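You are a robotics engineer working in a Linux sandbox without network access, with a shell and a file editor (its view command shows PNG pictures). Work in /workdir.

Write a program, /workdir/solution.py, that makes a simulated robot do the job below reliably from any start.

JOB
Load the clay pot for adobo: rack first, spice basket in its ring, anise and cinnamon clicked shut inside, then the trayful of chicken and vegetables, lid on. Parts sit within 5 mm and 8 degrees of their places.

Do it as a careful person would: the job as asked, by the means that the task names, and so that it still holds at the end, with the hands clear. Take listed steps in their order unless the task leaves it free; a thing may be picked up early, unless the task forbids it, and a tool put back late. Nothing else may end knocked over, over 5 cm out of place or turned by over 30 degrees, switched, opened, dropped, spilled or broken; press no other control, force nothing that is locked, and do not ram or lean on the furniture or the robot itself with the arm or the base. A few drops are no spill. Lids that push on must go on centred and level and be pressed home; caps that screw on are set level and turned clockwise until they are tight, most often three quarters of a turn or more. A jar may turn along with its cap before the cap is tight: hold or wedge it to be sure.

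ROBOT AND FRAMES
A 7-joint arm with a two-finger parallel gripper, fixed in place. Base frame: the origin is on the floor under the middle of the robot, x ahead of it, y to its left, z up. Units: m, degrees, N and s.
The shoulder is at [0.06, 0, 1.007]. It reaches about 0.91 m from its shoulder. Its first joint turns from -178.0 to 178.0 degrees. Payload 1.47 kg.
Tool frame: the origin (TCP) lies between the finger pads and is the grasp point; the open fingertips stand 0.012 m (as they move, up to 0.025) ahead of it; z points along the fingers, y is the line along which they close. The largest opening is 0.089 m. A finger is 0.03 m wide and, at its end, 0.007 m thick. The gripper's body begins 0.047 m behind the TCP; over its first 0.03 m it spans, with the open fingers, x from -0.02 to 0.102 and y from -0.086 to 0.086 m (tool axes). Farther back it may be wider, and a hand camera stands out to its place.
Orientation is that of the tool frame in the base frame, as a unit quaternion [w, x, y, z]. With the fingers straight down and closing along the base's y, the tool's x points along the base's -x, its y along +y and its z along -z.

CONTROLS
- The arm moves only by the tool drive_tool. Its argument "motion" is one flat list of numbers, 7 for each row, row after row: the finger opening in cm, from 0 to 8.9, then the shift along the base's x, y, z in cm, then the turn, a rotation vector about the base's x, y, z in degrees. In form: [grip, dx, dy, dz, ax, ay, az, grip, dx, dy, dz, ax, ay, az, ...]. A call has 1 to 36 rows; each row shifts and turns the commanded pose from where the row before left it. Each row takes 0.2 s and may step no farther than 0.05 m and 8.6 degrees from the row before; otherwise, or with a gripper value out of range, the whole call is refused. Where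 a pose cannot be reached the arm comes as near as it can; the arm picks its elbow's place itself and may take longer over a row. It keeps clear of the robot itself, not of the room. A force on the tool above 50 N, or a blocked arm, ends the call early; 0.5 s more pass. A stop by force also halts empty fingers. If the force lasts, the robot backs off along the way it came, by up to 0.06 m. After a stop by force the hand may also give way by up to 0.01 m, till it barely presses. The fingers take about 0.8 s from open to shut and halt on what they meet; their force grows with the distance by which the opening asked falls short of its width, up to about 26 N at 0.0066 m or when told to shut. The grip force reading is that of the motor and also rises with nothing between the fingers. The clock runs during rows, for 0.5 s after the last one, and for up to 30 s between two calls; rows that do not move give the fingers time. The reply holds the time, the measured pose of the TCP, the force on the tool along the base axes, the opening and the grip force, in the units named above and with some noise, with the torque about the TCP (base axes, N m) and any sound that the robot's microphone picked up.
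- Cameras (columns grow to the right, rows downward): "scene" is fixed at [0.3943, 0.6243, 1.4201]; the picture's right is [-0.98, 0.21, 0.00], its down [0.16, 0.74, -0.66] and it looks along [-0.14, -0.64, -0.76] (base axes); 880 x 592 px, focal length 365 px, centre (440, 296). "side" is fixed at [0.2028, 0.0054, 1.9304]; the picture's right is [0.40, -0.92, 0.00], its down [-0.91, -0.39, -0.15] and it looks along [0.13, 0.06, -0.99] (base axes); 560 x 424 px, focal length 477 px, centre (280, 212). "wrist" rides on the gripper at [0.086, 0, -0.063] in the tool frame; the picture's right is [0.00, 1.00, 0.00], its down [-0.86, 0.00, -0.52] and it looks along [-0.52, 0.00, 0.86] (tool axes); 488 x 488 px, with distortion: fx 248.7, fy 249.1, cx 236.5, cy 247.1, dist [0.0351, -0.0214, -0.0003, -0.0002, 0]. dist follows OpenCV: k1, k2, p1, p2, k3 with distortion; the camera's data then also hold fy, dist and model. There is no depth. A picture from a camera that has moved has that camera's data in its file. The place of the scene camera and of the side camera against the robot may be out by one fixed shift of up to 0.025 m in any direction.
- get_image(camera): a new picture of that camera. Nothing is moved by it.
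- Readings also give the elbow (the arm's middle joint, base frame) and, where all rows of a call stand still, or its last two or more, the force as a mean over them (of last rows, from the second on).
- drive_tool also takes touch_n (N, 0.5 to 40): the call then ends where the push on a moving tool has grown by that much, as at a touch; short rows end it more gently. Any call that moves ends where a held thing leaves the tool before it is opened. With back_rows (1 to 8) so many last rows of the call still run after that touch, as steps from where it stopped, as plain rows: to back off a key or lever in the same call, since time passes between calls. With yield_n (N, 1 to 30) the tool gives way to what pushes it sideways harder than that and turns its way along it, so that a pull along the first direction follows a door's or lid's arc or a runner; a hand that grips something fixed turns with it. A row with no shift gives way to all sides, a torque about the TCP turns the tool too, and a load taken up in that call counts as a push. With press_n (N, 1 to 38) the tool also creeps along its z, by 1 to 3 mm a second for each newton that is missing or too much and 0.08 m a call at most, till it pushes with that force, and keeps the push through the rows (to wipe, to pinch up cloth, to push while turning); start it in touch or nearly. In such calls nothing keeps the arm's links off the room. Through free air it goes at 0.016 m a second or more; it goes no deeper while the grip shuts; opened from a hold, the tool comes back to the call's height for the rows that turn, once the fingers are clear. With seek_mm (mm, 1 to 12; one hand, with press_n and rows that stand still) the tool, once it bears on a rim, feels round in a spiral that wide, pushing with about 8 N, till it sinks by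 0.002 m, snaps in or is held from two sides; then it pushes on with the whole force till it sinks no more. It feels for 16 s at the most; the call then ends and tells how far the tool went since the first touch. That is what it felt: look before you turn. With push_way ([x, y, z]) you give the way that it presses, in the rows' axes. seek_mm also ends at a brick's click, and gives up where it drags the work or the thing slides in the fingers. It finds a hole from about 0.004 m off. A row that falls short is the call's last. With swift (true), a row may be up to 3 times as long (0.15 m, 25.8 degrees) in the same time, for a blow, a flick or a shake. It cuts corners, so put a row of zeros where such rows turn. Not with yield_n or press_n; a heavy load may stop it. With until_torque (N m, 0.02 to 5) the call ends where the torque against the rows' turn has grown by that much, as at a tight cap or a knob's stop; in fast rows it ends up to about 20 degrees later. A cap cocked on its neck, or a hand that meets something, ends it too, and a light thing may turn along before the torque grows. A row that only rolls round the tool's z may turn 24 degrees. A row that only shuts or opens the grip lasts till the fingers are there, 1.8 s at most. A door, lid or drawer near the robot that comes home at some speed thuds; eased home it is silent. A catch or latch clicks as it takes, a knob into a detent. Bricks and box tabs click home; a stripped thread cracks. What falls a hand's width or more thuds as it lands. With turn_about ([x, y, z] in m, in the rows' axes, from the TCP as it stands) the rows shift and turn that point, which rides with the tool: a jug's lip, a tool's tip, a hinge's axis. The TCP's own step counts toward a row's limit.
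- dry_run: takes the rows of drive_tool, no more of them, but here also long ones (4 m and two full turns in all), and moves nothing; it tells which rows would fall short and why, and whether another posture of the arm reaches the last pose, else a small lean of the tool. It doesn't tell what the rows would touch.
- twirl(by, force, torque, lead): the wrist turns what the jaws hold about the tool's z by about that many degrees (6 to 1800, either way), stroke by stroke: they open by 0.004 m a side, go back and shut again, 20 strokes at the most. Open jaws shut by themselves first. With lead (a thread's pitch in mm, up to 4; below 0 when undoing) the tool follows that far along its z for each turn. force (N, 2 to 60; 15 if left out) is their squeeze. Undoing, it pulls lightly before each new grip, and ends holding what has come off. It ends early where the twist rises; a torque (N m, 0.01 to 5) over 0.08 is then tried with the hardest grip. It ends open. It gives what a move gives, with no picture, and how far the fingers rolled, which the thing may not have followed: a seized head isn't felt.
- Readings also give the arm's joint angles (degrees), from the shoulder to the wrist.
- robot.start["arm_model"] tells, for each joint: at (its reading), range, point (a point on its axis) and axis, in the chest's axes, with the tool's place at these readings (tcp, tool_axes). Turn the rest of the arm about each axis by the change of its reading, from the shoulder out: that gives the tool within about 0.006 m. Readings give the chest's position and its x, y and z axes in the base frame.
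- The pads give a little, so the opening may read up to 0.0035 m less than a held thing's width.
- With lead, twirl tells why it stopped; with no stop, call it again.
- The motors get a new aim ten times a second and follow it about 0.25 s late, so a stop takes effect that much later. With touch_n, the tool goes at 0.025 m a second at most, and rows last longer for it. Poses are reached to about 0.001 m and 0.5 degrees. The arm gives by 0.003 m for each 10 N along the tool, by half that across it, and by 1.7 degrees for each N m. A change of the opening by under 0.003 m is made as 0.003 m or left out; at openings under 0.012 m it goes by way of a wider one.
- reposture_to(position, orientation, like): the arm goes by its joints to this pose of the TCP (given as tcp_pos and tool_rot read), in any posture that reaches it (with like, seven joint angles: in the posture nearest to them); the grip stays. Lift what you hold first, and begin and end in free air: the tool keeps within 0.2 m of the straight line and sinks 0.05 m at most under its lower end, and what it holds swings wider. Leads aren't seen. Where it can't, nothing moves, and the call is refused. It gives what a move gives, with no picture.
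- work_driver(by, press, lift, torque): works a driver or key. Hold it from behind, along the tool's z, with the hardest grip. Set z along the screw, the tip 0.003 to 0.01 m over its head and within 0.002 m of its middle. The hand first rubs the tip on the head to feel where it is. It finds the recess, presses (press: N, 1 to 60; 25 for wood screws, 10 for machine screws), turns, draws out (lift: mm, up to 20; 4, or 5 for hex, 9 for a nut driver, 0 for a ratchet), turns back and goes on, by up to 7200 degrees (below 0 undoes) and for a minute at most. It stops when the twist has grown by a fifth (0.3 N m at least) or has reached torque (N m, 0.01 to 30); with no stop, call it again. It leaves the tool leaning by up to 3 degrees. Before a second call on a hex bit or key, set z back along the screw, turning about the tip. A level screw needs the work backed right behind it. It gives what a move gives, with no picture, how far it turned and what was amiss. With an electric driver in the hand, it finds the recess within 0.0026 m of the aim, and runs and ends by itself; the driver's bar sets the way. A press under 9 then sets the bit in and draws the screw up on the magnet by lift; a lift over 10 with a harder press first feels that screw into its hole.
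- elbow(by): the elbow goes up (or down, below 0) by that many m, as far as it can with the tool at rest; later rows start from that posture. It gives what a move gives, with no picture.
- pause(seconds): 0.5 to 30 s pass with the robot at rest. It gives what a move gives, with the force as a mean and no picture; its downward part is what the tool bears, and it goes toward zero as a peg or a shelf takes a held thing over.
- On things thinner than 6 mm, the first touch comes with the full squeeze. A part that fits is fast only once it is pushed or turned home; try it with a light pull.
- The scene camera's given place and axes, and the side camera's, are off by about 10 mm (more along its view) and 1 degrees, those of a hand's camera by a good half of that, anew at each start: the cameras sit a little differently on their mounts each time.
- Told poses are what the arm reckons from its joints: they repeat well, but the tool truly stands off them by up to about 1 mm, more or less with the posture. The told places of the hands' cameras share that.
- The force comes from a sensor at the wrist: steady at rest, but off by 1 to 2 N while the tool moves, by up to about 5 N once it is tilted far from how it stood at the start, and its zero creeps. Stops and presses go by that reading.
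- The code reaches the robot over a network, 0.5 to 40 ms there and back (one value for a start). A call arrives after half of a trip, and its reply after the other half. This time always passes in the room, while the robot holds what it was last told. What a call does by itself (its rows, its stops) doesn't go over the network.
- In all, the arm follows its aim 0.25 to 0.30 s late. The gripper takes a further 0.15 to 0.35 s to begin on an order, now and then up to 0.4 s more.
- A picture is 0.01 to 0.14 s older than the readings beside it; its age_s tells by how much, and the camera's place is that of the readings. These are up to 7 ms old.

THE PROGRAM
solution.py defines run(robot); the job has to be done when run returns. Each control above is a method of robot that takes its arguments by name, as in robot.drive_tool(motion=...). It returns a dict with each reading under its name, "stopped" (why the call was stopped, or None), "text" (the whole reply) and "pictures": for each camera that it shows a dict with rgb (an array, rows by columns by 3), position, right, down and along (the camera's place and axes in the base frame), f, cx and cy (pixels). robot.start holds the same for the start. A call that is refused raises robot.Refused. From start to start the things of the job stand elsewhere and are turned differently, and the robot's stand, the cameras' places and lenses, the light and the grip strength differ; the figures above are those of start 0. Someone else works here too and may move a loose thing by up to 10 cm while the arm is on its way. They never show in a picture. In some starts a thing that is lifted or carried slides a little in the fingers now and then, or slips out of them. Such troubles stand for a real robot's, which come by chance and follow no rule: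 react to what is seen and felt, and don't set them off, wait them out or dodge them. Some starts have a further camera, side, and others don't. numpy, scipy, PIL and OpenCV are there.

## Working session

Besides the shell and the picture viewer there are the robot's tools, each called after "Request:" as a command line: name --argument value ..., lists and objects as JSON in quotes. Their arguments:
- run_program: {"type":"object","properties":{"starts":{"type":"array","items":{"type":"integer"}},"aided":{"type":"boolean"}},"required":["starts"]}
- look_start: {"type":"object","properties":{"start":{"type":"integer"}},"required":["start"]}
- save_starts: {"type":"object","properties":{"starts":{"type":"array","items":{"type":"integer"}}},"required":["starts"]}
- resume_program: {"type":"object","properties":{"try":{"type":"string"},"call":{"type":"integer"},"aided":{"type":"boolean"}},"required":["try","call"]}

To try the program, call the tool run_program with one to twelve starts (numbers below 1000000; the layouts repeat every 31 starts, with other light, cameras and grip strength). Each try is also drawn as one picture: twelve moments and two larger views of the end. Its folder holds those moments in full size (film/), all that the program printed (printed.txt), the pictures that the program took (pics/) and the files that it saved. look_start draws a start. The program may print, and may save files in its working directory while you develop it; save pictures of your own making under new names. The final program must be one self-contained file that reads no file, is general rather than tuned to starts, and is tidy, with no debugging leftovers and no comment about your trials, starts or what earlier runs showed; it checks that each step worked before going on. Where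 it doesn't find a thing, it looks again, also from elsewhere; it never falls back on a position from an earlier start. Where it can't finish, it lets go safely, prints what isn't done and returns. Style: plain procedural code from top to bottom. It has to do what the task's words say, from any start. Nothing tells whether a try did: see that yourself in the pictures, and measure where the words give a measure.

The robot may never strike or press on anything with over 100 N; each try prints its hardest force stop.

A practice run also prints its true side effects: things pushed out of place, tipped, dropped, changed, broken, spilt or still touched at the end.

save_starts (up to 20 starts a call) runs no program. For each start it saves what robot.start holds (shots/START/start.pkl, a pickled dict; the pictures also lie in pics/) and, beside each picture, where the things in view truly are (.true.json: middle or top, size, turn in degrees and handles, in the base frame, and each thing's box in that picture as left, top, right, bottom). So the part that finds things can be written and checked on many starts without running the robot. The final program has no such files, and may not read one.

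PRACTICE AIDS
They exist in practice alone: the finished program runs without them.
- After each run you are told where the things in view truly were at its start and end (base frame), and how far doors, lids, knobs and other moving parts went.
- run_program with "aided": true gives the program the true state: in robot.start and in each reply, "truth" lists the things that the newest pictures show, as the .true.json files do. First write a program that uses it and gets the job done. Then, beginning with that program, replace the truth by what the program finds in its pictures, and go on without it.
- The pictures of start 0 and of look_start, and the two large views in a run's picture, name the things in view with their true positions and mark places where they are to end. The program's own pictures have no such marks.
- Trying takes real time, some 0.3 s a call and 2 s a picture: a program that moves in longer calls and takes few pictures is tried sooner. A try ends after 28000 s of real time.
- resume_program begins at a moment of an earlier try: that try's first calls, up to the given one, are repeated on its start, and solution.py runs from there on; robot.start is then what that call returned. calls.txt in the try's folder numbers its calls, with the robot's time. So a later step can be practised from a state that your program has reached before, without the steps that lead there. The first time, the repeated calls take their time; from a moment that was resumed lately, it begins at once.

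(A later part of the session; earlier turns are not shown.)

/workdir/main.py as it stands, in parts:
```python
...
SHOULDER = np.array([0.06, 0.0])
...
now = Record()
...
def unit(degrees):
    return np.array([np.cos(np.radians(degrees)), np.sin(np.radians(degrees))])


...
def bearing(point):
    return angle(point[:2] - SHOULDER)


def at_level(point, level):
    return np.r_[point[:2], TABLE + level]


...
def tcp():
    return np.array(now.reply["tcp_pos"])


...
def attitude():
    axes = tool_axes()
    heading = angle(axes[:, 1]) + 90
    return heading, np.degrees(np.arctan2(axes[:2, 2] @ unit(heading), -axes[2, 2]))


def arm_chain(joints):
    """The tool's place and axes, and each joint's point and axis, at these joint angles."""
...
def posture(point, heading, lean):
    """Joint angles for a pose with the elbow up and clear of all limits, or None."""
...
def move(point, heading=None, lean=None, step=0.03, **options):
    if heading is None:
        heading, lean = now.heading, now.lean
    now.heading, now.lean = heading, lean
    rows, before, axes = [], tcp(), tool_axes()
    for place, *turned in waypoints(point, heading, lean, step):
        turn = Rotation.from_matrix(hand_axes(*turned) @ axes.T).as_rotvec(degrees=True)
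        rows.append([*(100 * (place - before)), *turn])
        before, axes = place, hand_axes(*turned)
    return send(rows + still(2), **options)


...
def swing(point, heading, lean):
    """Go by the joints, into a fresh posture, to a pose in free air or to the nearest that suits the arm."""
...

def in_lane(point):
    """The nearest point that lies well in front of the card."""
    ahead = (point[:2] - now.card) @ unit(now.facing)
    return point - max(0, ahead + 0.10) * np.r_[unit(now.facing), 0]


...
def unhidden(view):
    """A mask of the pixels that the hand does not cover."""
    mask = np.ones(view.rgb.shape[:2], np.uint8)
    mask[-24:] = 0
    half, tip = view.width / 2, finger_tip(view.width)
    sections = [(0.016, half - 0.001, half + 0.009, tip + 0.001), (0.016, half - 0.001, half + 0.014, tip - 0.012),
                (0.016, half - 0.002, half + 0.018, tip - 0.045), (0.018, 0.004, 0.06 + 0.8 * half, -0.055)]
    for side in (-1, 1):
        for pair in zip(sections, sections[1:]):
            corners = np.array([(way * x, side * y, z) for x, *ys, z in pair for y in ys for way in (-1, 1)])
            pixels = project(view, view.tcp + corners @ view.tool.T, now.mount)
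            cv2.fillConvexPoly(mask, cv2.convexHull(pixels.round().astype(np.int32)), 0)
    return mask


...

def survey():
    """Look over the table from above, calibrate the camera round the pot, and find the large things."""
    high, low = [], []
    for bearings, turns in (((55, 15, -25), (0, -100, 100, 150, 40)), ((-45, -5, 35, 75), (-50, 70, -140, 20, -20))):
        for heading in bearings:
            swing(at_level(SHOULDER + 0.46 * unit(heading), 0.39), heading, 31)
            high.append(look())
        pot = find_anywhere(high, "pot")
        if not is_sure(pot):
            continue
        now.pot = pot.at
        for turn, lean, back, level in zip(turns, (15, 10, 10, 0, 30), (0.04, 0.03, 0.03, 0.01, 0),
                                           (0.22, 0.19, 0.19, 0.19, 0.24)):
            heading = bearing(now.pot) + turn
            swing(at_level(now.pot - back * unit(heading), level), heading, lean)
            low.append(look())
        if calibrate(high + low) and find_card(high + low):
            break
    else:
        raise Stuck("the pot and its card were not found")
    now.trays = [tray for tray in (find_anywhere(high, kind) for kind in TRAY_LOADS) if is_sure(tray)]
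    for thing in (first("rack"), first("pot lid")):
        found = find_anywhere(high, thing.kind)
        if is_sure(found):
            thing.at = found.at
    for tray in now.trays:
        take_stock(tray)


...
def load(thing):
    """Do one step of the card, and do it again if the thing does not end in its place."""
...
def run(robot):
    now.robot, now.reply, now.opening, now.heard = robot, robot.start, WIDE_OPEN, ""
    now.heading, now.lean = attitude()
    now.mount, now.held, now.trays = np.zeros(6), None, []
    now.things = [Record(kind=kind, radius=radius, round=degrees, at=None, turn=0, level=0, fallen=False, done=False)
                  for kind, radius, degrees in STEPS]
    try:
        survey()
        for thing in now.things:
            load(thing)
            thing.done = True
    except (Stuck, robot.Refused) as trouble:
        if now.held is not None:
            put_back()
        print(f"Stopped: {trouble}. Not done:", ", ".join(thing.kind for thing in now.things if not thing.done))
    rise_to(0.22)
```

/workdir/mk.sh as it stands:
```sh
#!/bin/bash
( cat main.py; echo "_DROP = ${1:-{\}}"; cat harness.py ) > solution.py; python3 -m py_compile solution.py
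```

View /workdir/v/m.png

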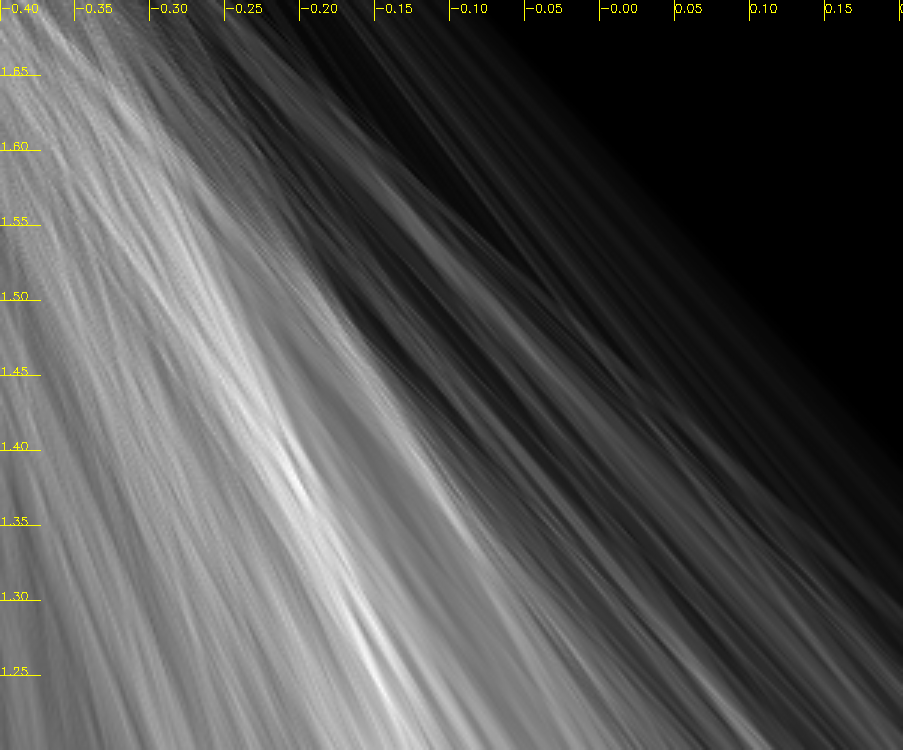

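```bash
cd /workdir && cat > sw.py <<'E'
import pickle,numpy as np,sys
from main import *
np.set_printoptions(suppress=True,precision=3,linewidth=200)
def tops(j):
    at,turn,P,A=arm_chain(j); return at,at-0.255*turn[:,2],P[5]
def ik(j,p):
    j=j.copy(); _,W,_,_=arm_chain(j); a0=arm_chain(j)[0]
    for q in np.linspace(a0,p,15):
      for _ in range(5):
        at,turn,P,A=arm_chain(j); miss=np.r_[q-at,0.2*Rotation.from_matrix(W@turn.T).as_rotvec()]
        S=np.vstack([np.cross(A,at-P).T,0.2*A.T]); j+=np.degrees(S.T@np.linalg.solve(S@S.T+1e-5*np.eye(6),miss))
    return j
def gap(path,facing,front):
    g=[]
    for j in path:
        at,t,w=tops(j)
        for c in (t,w): g.append(np.hypot(max(front-c[:2]@unit(facing),0),max(1.41-c[2],0))-0.05)
    return min(g)
for n in list(range(31))+[34]:
    s=pickle.load(open(f'shots/{n}/start.pkl','rb')); now.robot=Record(start=s); j0=np.array(s['joint angles']); p0=np.array(s['tcp_pos'])
    js=posture(at_level(SHOULDER+0.46*unit(55),0.39),55,31)
    w=lambda path:min(gap(path,0,0.497),gap(path,45,0.546))
    old=w(np.linspace(j0,js,30))
    p1=at_level(SHOULDER+0.32*unit(bearing(p0)),0.25); j1=ik(j0,p1)
    new=w(np.linspace(j1,js,30))
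    j2=posture(p1,bearing(p1),15); two=min(w(np.linspace(j1,j2,30)),w(np.linspace(j2,js,30)))
    low=min(tops(j)[0][2] for j in np.linspace(j1,js,30))
    print(n,'start %.3f old %.3f retreat %.3f twostep %.3f low %.3f'%(w([j0]),old,new,two,low),j1.round())
print('contact',gap([np.array([-73,-39,42,112,44,88,110.])],0,0.497))
print('survey',[round(w([posture(at_level(SHOULDER+0.46*unit(b),0.39),b,31)]),3) for b in (55,15,0,-25)])
E
python3 sw.py
```

```text
0 start 0.061 old 0.061 retreat 0.140 twostep 0.140 low 0.990 [  71.  -31.    1.  141.    1.   69. -109.]
1 start 0.110 old 0.110 retreat 0.140 twostep 0.140 low 0.990 [  63.  -36.  -29.  141.  -17.   72. -136.]
2 start 0.015 old 0.015 retreat 0.140 twostep 0.140 low 0.990 [  62.  -31.    0.  141.    0.   69. -118.]
3 start 0.073 old 0.073 retreat 0.140 twostep 0.140 low 0.990 [  60.  -31.    1.  142.    1.   69. -119.]
4 start 0.103 old 0.103 retreat 0.140 twostep 0.140 low 0.990 [  69.  -40.  -37.  140.  -24.   75. -135.]
5 start 0.109 old 0.102 retreat 0.140 twostep 0.140 low 0.990 [  72.  -31.    3.  141.    1.   69. -106.]
6 start 0.111 old 0.111 retreat 0.140 twostep 0.140 low 0.990 [  71.  -42.  -40.  140.  -26.   76. -134.]
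7 start 0.072 old 0.063 retreat 0.140 twostep 0.140 low 0.990 [  38.  -31.    1.  141.    1.   69. -141.]
8 start 0.096 old 0.096 retreat 0.140 twostep 0.140 low 0.990 [  65.  -41.  -39.  140.  -25.   75. -140.]
9 start 0.094 old 0.070 retreat 0.117 twostep 0.140 low 0.990 [-42. -32.  19. 141.  11.  70. 150.]
10 start 0.157 old 0.140 retreat 0.140 twostep 0.140 low 0.990 [  57.  -31.   -0.  141.   -0.   69. -123.]
11 start 0.060 old 0.046 retreat 0.116 twostep 0.140 low 0.990 [-43. -32.  18. 141.  10.  70. 149.]
12 start 0.108 old 0.097 retreat 0.140 twostep 0.140 low 0.990 [  72.  -44.  -42.  140.  -28.   77. -134.]
13 start 0.107 old 0.068 retreat 0.112 twostep 0.138 low 0.990 [-41. -31.   9. 141.   5.  69. 145.]
14 start 0.131 old 0.131 retreat 0.140 twostep 0.140 low 0.990 [  65.  -37.  -33.  141.  -20.   73. -136.]
15 start 0.057 old 0.057 retreat 0.140 twostep 0.140 low 0.990 [  41.  -31.    0.  141.   -0.   69. -139.]
16 start 0.034 old 0.032 retreat 0.130 twostep 0.140 low 0.990 [  68.  -54.  -49.  138.  -38.   85. -142.]
17 start 0.074 old 0.074 retreat 0.140 twostep 0.140 low 0.990 [  68.  -39.  -36.  140.  -23.   74. -135.]
18 start 0.078 old 0.033 retreat 0.109 twostep 0.134 low 0.990 [-37. -30.  -1. 141.  -0.  69. 143.]
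19 start 0.074 old 0.074 retreat 0.140 twostep 0.140 low 0.990 [  68.  -31.    1.  141.    0.   69. -112.]
20 start 0.100 old 0.100 retreat 0.140 twostep 0.140 low 0.990 [  72.  -48.  -46.  139.  -33.   81. -136.]
21 start 0.047 old 0.047 retreat 0.140 twostep 0.140 low 0.990 [  80.  -47.  -45.  139.  -32.   79. -128.]
22 start 0.083 old 0.083 retreat 0.140 twostep 0.140 low 0.990 [  65.  -31.   -0.  141.   -0.   69. -115.]
23 start 0.087 old 0.087 retreat 0.128 twostep 0.140 low 0.990 [  69.  -61.  -52.  137.  -43.   91. -143.]
24 start 0.054 old 0.054 retreat 0.140 twostep 0.140 low 0.990 [  51.  -31.    2.  141.    1.   69. -128.]
25 start 0.043 old 0.042 retreat 0.136 twostep 0.140 low 0.990 [  73.  -52.  -48.  139.  -36.   83. -137.]
26 start 0.122 old 0.121 retreat 0.140 twostep 0.140 low 0.990 [  56.  -31.   -1.  141.   -0.   69. -125.]
27 start 0.094 old 0.093 retreat 0.140 twostep 0.140 low 0.990 [  76.  -31.    1.  141.    1.   69. -103.]
28 start 0.150 old 0.101 retreat 0.140 twostep 0.140 low 0.990 [ 94. -31.   0. 141.   0.  69. -86.]
29 start 0.114 old 0.114 retreat 0.140 twostep 0.140 low 0.990 [  63.  -37.  -33.  141.  -20.   73. -139.]
30 start 0.038 old 0.036 retreat 0.140 twostep 0.140 low 0.990 [  39.  -31.    1.  141.    1.   69. -140.]
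34 start 0.050 old 0.042 retreat 0.140 twostep 0.140 low 0.990 [-79. -67.  53. 137.  48.  96. 135.]
contact 0.049655784154779226
survey [np.float64(0.14), np.float64(0.084), np.float64(0.075), np.float64(0.102)]
```

```bash
cd /workdir && python3 - <<'E'
import pickle,numpy as np,json,cv2
from main import *
np.set_printoptions(suppress=True,precision=3,linewidth=200)
s=pickle.load(open('shots/34/start.pkl','rb')); now.robot=Record(start=s)
for j in (np.array(s['joint angles']),np.array([-73,-39,42,112,44,88,110.])):
    at,turn,P,A=arm_chain(j); print(at,'z',turn[:,2],'x',turn[:,0]); print(P); print(A[4:])
for c in ('scene','side'): print(c,{k:v for k,v in json.load(open(f'shots/34/pics/000_{c}.json')).items() if k in('position','along','f')})
a=cv2.imread('runs/017_start34/film/11_4s.png'); print(a.shape)
b=cv2.imread('shots/34/pics/000_scene.png'); print(b.shape)
h=500; r=lambda im:cv2.resize(im,(int(im.shape[1]*h/im.shape[0]),h))
cv2.imwrite('v/m.png',np.hstack([r(b),r(a)]))
E
```

```text
[0.463 0.012 1.061] z [-0.    -0.001 -1.   ] x [-1.    -0.001  0.   ]
[[0.06  0.    1.007]
 [0.06  0.    1.007]
 [0.071 0.241 1.172]
 [0.115 0.224 1.195]
 [0.404 0.06  1.308]
 [0.404 0.06  1.308]
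 [0.463 0.012 1.211]]
[[ 0.763 -0.623  0.174]
 [ 0.632  0.775 -0.001]
 [-0.    -0.001 -1.   ]]
[ 0.48  -0.     1.161] z [ 0.321  0.172 -0.931] x [-0.74  -0.568 -0.36 ]
[[ 0.06   0.     1.007]
 [ 0.06   0.     1.007]
 [ 0.006  0.176  1.235]
 [ 0.049  0.158  1.259]
 [ 0.339  0.     1.377]
 [ 0.339  0.     1.377]
 [ 0.432 -0.026  1.3  ]]
[[ 0.819 -0.556  0.142]
 [ 0.494  0.809  0.319]
 [ 0.321  0.172 -0.931]]
scene {'position': [0.2432, 0.6294, 1.265], 'along': [0.5789, -0.5142, -0.6329], 'f': 375.2}
side {'position': [0.1832, 0.1604, 1.9214], 'along': [0.1328, -0.0855, -0.9875], 'f': 432.5}
(400, 640, 3)
(592, 880, 3)
```

View /workdir/v/m.png

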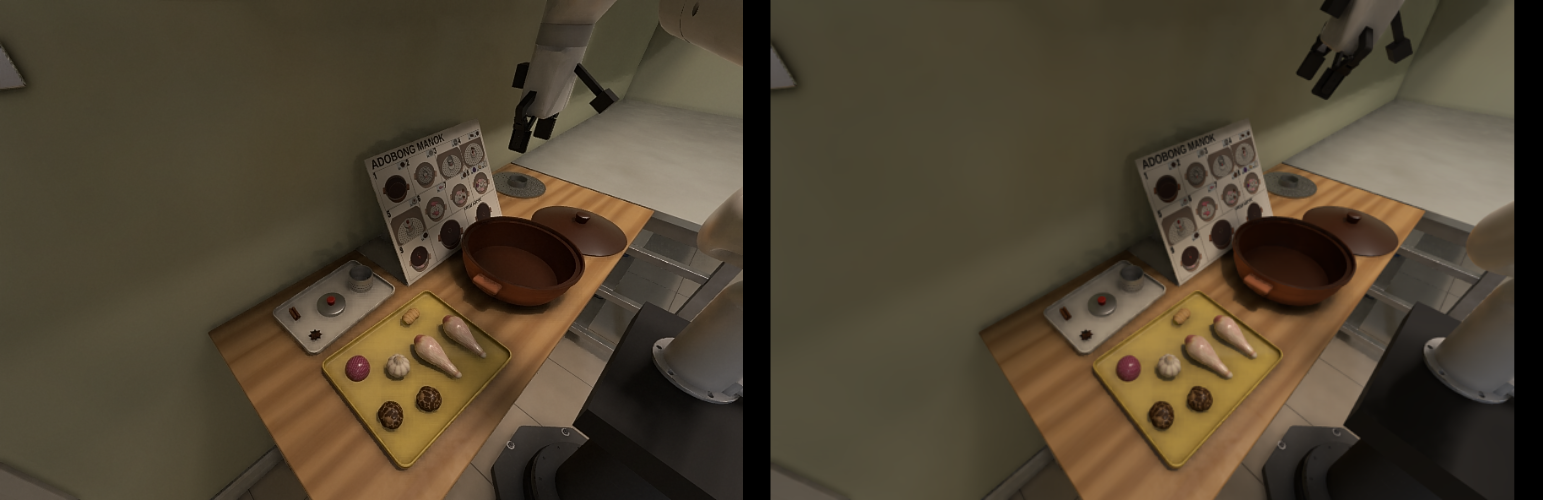

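```bash
cd /workdir && cat > shelf2.py <<'E'
import cv2,numpy as np,json,glob
rows=[]
for n in [2,6,9,10,11,12,13,17,18,20,21,23,24,30,34]:
    card=None
    for f in glob.glob(f'shots/{n}/pics/*.true.json'):
        x=json.load(open(f)); x=x if isinstance(x,list) else x.get('things')
        for t in x:
            if t['name']=='leaflet' and t['centre'][2]<1: card=t
    c=json.load(open(f'shots/{n}/pics/000_side.json')); im=cv2.imread(f'shots/{n}/pics/000_side.png')
    f=np.radians(card['yaw']+90); a=np.array([np.cos(f),np.sin(f),0]); l=np.array([-a[1],a[0],0]); o=np.r_[card['centre'][:2],0]
    P=np.array(c['position']); R=np.array([c['right'],c['down'],c['along']]).T
    A,L=np.meshgrid(np.arange(-0.35,0.1,0.0004),np.linspace(-0.05,0.05,56))
    q=(o+A[...,None]*a+(L[...,None]+(P-o)@l)*l+[0,0,1.43]-P)@R
    uv=(q[...,:2]/q[...,2:]*c['f']+[c['cx'],c['cy']]).astype(np.float32)
    v=cv2.remap(im,uv,None,cv2.INTER_LINEAR)
    for k in np.arange(-0.3,0.1,0.05): x=int((k+0.35)/0.0004); cv2.line(v,(x,0),(x,10),(0,255,255)); cv2.putText(v,'%.2f'%k,(x+2,12),0,0.35,(0,255,255))
    cv2.putText(v,'%d a%.2f z%.2f'%(n,(P-o)@a,P[2]),(0,50),0,0.45,(255,255,0)); rows.append(v)
cv2.imwrite('v/m.png',np.vstack(rows))
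E
python3 shelf2.py
```

```text
(no output)
```

View /workdir/v/m.png

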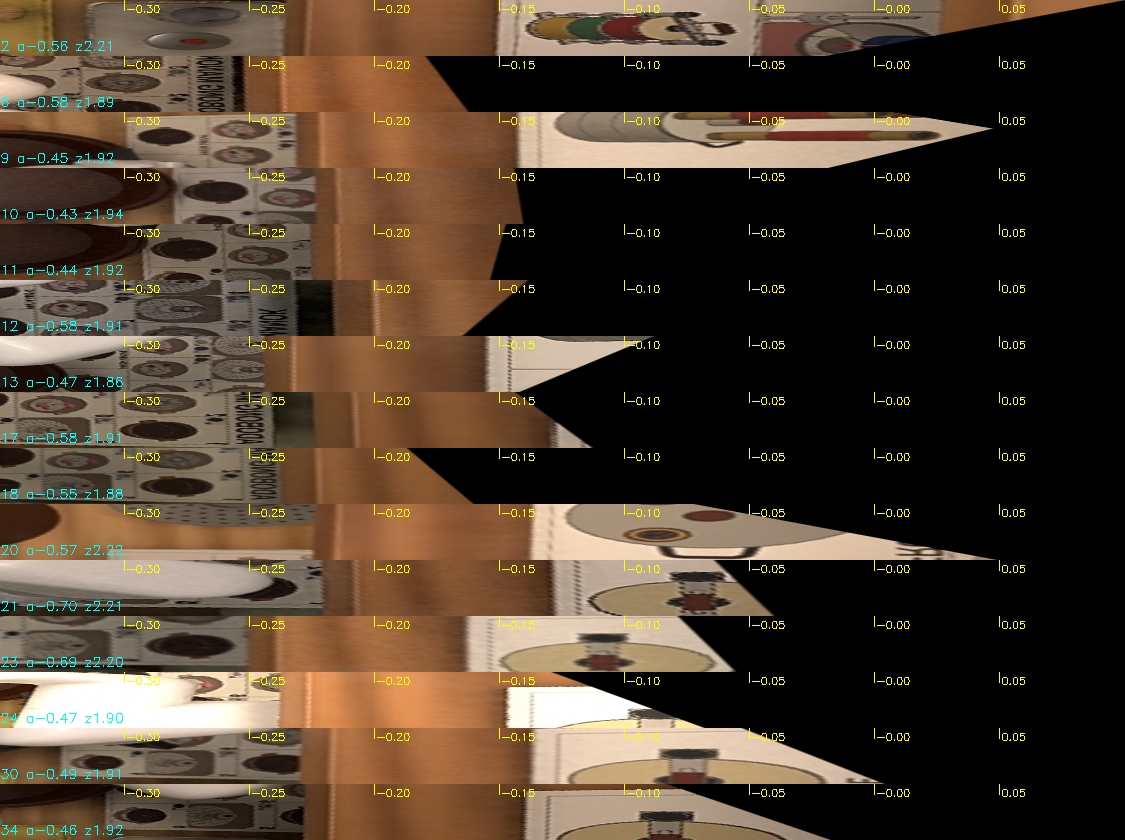

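```bash
cd /workdir && sed -i 's/max(1.41-c\[2\],0))-0.05/max(1.43-c[2],0))-0.035/; s/0,0.497/0,0.412/g; s/45,0.546/45,0.461/' sw.py && cat >> sw.py <<'E'
import re,glob
worst=[]
for f in glob.glob('runs/01[5-7]_start*/notes.txt'):
    t=open(f).read(); m=re.search(r'card True \[\s*(\S+)\s+(\S+)\s*\] (\S+)',t)
    if not m: continue
    now.robot=Record(start=pickle.load(open(f.replace('notes.txt','log.pkl'),'rb'))['start'])
    foot=np.array([float(m[1]),float(m[2])]); fa=float(m[3]); J=[np.array(x.split(),float) for x in re.findall(r'w \S+ \[([-\d ]+)\]',t)]
    g=[(gap(np.linspace(a,b,8),fa,foot@unit(fa)-0.135),i) for i,(a,b) in enumerate(zip(J,J[1:]))]
    worst.append((round(min(g)[0],3),min(g)[1],round(min(g[4:])[0],3),min(g[4:])[1],f[5:17]))
print(sorted(worst))
E
python3 sw.py | cut -c1-2500 | awk '{print substr($0,1,(NR<33)?70:2500)}'
```

```text
0 start 0.038 old 0.037 retreat 0.090 twostep 0.090 low 0.990 [  71.  
1 start 0.111 old 0.086 retreat 0.090 twostep 0.090 low 0.990 [  63.  
2 start 0.025 old 0.024 retreat 0.090 twostep 0.090 low 0.990 [  62.  
3 start 0.085 old 0.067 retreat 0.090 twostep 0.090 low 0.990 [  60.  
4 start 0.052 old 0.052 retreat 0.090 twostep 0.090 low 0.990 [  69.  
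5 start 0.107 old 0.077 retreat 0.090 twostep 0.090 low 0.990 [  72.  
6 start 0.100 old 0.087 retreat 0.090 twostep 0.090 low 0.990 [  71.  
7 start 0.106 old 0.064 retreat 0.090 twostep 0.090 low 0.990 [  38.  
8 start 0.077 old 0.072 retreat 0.090 twostep 0.090 low 0.990 [  65.  
9 start 0.118 old 0.075 retreat 0.090 twostep 0.090 low 0.990 [-42. -3
10 start 0.130 old 0.090 retreat 0.090 twostep 0.090 low 0.990 [  57. 
11 start 0.078 old 0.058 retreat 0.090 twostep 0.090 low 0.990 [-43. -
12 start 0.135 old 0.084 retreat 0.090 twostep 0.090 low 0.990 [  72. 
13 start 0.120 old 0.073 retreat 0.090 twostep 0.090 low 0.990 [-41. -
14 start 0.117 old 0.090 retreat 0.090 twostep 0.090 low 0.990 [  65. 
15 start 0.045 old 0.044 retreat 0.090 twostep 0.090 low 0.990 [  41. 
16 start 0.057 old 0.021 retreat 0.090 twostep 0.090 low 0.990 [  68. 
17 start 0.053 old 0.052 retreat 0.090 twostep 0.090 low 0.990 [  68. 
18 start 0.061 old 0.048 retreat 0.090 twostep 0.090 low 0.990 [-37. -
19 start 0.060 old 0.057 retreat 0.090 twostep 0.090 low 0.990 [  68. 
20 start 0.089 old 0.074 retreat 0.090 twostep 0.090 low 0.990 [  72. 
21 start 0.074 old 0.046 retreat 0.090 twostep 0.090 low 0.990 [  80. 
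22 start 0.062 old 0.061 retreat 0.090 twostep 0.090 low 0.990 [  65. 
23 start 0.056 old 0.049 retreat 0.089 twostep 0.090 low 0.990 [  69. 
24 start 0.082 old 0.059 retreat 0.090 twostep 0.090 low 0.990 [  51. 
25 start 0.067 old 0.032 retreat 0.090 twostep 0.090 low 0.990 [  73. 
26 start 0.108 old 0.088 retreat 0.090 twostep 0.090 low 0.990 [  56. 
27 start 0.064 old 0.060 retreat 0.090 twostep 0.090 low 0.990 [  76. 
28 start 0.120 old 0.067 retreat 0.090 twostep 0.090 low 0.990 [ 94. -
29 start 0.060 old 0.060 retreat 0.090 twostep 0.090 low 0.990 [  63. 
30 start 0.071 old 0.049 retreat 0.090 twostep 0.090 low 0.990 [  39. 
34 start 0.079 old 0.026 retreat 0.090 twostep 0.090 low 0.990 [-79. -
contact -0.0003949589922774277
survey [np.float64(0.09), np.float64(0.053), np.float64(0.05), np.float64(0.063)]
[(np.float64(0.047), 1, np.float64(0.153), 70, '017_start35/'), (np.float64(0.048), 1, np.float64(0.166), 8, '017_start32/'), (np.float64(0.049), 1, np.float64(0.124), 76, '015_start15/'), (np.float64(0.05), 1, np.float64(0.139), 154, '016_start26/'), (np.float64(0.052), 1, np.float64(0.15), 39, '017_start31/'), (np.float64(0.052), 1, np.float64(0.165), 154, '016_start29/'), (np.float64(0.054), 1, np.float64(0.175), 15, '015_start18/'), (np.float64(0.055), 1, np.float64(0.153), 154, '016_start27/'), (np.float64(0.071), 1, np.float64(0.175), 151, '015_start19/'), (np.float64(0.073), 1, np.float64(0.176), 15, '015_start22/'), (np.float64(0.076), 1, np.float64(0.175), 15, '015_start21/'), (np.float64(0.078), 1, np.float64(0.178), 15, '016_start23/'), (np.float64(0.085), 0, np.float64(0.177), 15, '016_start25/'), (np.float64(0.086), 0, np.float64(0.177), 15, '016_start28/'), (np.float64(0.087), 0, np.float64(0.162), 123, '017_start36/'), (np.float64(0.088), 0, np.float64(0.168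), 152, '015_start17/'), (np.float64(0.089), 0, np.float64(0.175), 15, '016_start24/'), (np.float64(0.128), 0, np.float64(0.137), 30, '016_start30/'), (np.float64(0.129), 0, np.float64(0.168), 84, '017_start33/')]
```

```bash
cd /workdir && python3 - <<'E'
s=open('main.py').read()
old='''        rows.append([*(100 * (place - before)), *turn])
'''
new='''        parts = int(np.linalg.norm(turn) / 8) + 1
        rows += [np.r_[100 * (place - before), turn] / parts] * parts
'''
assert old in s; s=s.replace(old,new)
old='''def in_lane(point):'''
new='''def draw_in():
    """Bring the wrist out from under the wall shelf in a straight line, and only then right the arm."""
    near = at_level(SHOULDER + 0.32 * unit(bearing(tcp())), 0.22)
    move(near, *attitude())
    swing(near, bearing(near), 0)


def in_lane(point):'''
assert old in s; s=s.replace(old,new)
old='''    try:
        survey()
'''
new='''    try:
        draw_in()
        survey()
'''
assert old in s; s=s.replace(old,new)
s=s.replace("    now.heading, now.lean = attitude()\n    now.mount","    now.mount")
open('main.py','w').write(s)
E
./mk.sh '{}'; for s in 32 33; do echo == $s; awk '/INJECTED DROP at \[0.3[39]/,0' runs/017_start$s/notes.txt | grep -v "^ *move" | head -42 | cut -c1-170; done
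```

```text
== 32
  STOP INJECTED DROP at [0.3903, 0.1484, 0.8708]
 => put_in False
 find view37 0.12 <pot [0.4    0.0065] s0.83> err [-1.   0.5] dz 0 tilt 0
 SEEK <drumstick [0.4142 0.1655] 7> [0.4142 0.1655]
  find view38 0.06 <drumstick [0.3716 0.1664] 303 s0.27> err [0.6 2.4] dz 6 tilt 94
  find view38 0.19 <drumstick [0.5123 0.0021] 282 s0.40> err [ 141.3 -161.9] dz 21 tilt 94
 APPROACH <drumstick [0.5123 0.0021] 282> ()
  => plan_grasp <drumstick [0.5123 0.0021] 282> () ([0.5061 0.0314 0.7839],282,0)
  find view39 0.015 <drumstick [ 0.5157 -0.0164] 253 s0.20> err [ 144.7 -180.4] dz 6 tilt 94
  RELOCATE <drumstick [0.5123 0.0021] 282>
   TAKE_STOCK <food tray [0.4018 0.3447] 97 s0.53>
    find view40 0.12 <food tray [0.4019 0.3445] 97 s0.57> err [ 0.9 -0.5] dz 0 tilt 0
    find view40 0.16 <drumstick [0.3819 0.3164] 11 s0.64> err [-0.1  0.4] dz 6 tilt 86
    find view40 0.16 <drumstick [0.3678 0.1805] 288 s0.28> err [-3.2 16.5] dz 6 tilt 94
    find view40 0.16 <onion [0.4473 0.4442] s0.88> err [-1.7 -1.8] dz 0 tilt 0
    find view40 0.16 <shiitake [0.3353 0.3765] s0.63> err [ 0.3 -0.5] dz 0 tilt 0
    find view40 0.16 <shiitake [0.3497 0.4436] s0.63> err [ 1.7 -0.4] dz 0 tilt 0
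    find view40 0.16 <garlic [0.4067 0.3852] s0.74> err [-1.3 -0.8] dz 0 tilt 0
    find view40 0.11 <ginger [0.4837 0.2962] 104 s0.59> err [-2.3  1.2] dz 0 tilt 90
 => approach False
 APPROACH <drumstick [0.3819 0.3164] 11> ()
  => plan_grasp <drumstick [0.3819 0.3164] 11> () ([0.3524 0.3106 0.7729],11,0)
  find view41 0.015 <drumstick [0.3838 0.3162] 13 s0.66> err [1.8 0.2] dz 6 tilt 86
  find view42 0.015 <drumstick [0.3847 0.3161] 13 s0.61> err [2.7 0.1] dz 6 tilt 86
 => approach True
 => close_on <drumstick [0.3847 0.3161] 13> True
 PUT_IN <drumstick [0.3847 0.3161] 13>
  => plan_release <drumstick [0.3847 0.3161] 13> (97,0.02)
  view43 HELD off [-2. -1. -6.] tilt 86
  find view43 0.12 <pot [0.3989 0.0066] s0.60> err [-2.1  0.6] dz 0 tilt 0
  spot [0.4605 0.0142] err [59.5  8.2] dz 0 tilt 0
  view44 HELD off [ 0. -1. -3.] tilt 90
  spot [0.4605 0.0142] err [59.5  8.2] dz 0 tilt 0
  SEAT <drumstick [0.3847 0.3161] 13> [0.4605 0.0142] 0.02
  => seat True foot 0.0204
 => put_in True
 IS_IN_PLACE <drumstick [0.4605 0.0137] 13>
  find view45 0.12 <pot [0.4002 0.0062] s0.75> err [-0.8  0.2] dz 0 tilt 0
  spot [0.4618 0.0137] err [60.8  7.7] dz 0 tilt 0
  find view45 0.03 <drumstick [0.4607 0.0143] 97 s0.56> err [0.7 0.3] dz 6 tilt 86
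 => is_in_place True
LOAD <drumstick None 11>
== 33
  STOP INJECTED DROP at [0.3381, 0.3751, 0.8715]
 => put_in False
 find view41 0.12 <pot [0.4109 0.3056] s0.84> err [ 1.9 -0.4] dz 0 tilt 0
 SEEK <drumstick [0.336  0.4047] 44> [0.336  0.4047]
  find view42 0.06 <drumstick [0.3983 0.4227] 4 s0.32> err [104.3 -96.3] dz 29 tilt 79
  find view42 0.19 <drumstick [0.2946 0.5176] 175 s0.59> err [ 0.6 -1.4] dz 18 tilt 79
 APPROACH <drumstick [0.2946 0.5176] 175> ()
  => plan_grasp <drumstick [0.2946 0.5176] 175> () ([0.3245 0.515  0.7729],355,0)
  find view43 0.015 <drumstick [0.2913 0.5171] 178 s0.63> err [-2.7 -1.9] dz 18 tilt 79
  find view44 0.015 <drumstick [0.2825 0.5169] 176 s0.58> err [-11.5  -2.1] dz 18 tilt 79
 => approach False
 APPROACH <drumstick [0.2825 0.5169] 176> ()
  => plan_grasp <drumstick [0.2825 0.5169] 176> () ([0.3124 0.5148 0.7729],356,0)
  find view45 0.015 <drumstick [0.2919 0.5169] 178 s0.65> err [-2.1 -2.1] dz 18 tilt 79
 => approach False
 APPROACH <drumstick [0.2919 0.5169] 178> ()
  => plan_grasp <drumstick [0.2919 0.5169] 178> () ([0.3219 0.5158 0.7729],358,0)
  find view46 0.015 <drumstick [0.2916 0.5167] 178 s0.63> err [-2.4 -2.3] dz 18 tilt 79
  find view47 0.015 <drumstick [0.2819 0.5161] 176 s0.60> err [-12.1  -2.9] dz 18 tilt 79
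 => approach False
 APPROACH <drumstick [0.2819 0.5161] 176> ()
  => plan_grasp <drumstick [0.2819 0.5161] 176> () ([0.3118 0.514  0.7729],356,0)
  find view48 0.015 <drumstick [0.2919 0.5171] 178 s0.64> err [-2.1 -1.9] dz 18 tilt 79
 => approach False
 APPROACH <drumstick [0.2919 0.5171] 178> ()
  => plan_grasp <drumstick [0.2919 0.5171] 178> () ([0.3218 0.5161 0.7729],358,0)
  find view49 0.015 <drumstick [0.2917 0.5169] 178 s0.62> err [-2.3 -2.1] dz 18 tilt 79
  find view50 0.015 <drumstick [0.2816 0.5162] 176 s0.59> err [-12.4  -2.8] dz 18 tilt 79
 => approach False
 APPROACH <drumstick [0.2816 0.5162] 176> ()
  => plan_grasp <drumstick [0.2816 0.5162] 176> () ([0.3115 0.5141 0.7729],356,0)
  find view51 0.015 <drumstick [0.2919 0.5171] 178 s0.63> err [-2.1 -1.9] dz 18 tilt 79
 => approach False
 APPROACH <drumstick [0.2919 0.5171] 178> ()
  => plan_grasp <drumstick [0.2919 0.5171] 178> () ([0.3219 0.516  0.7729],358,0)
  find view52 0.015 <drumstick [0.2919 0.5167] 178 s0.61> err [-2.1 -2.3] dz 18 tilt 79
  find view53 0.015 <drumstick [0.2818 0.5166] 176 s0.60> err [-12.2  -2.4] dz 18 tilt 79
 => approach False
cpu 39
```

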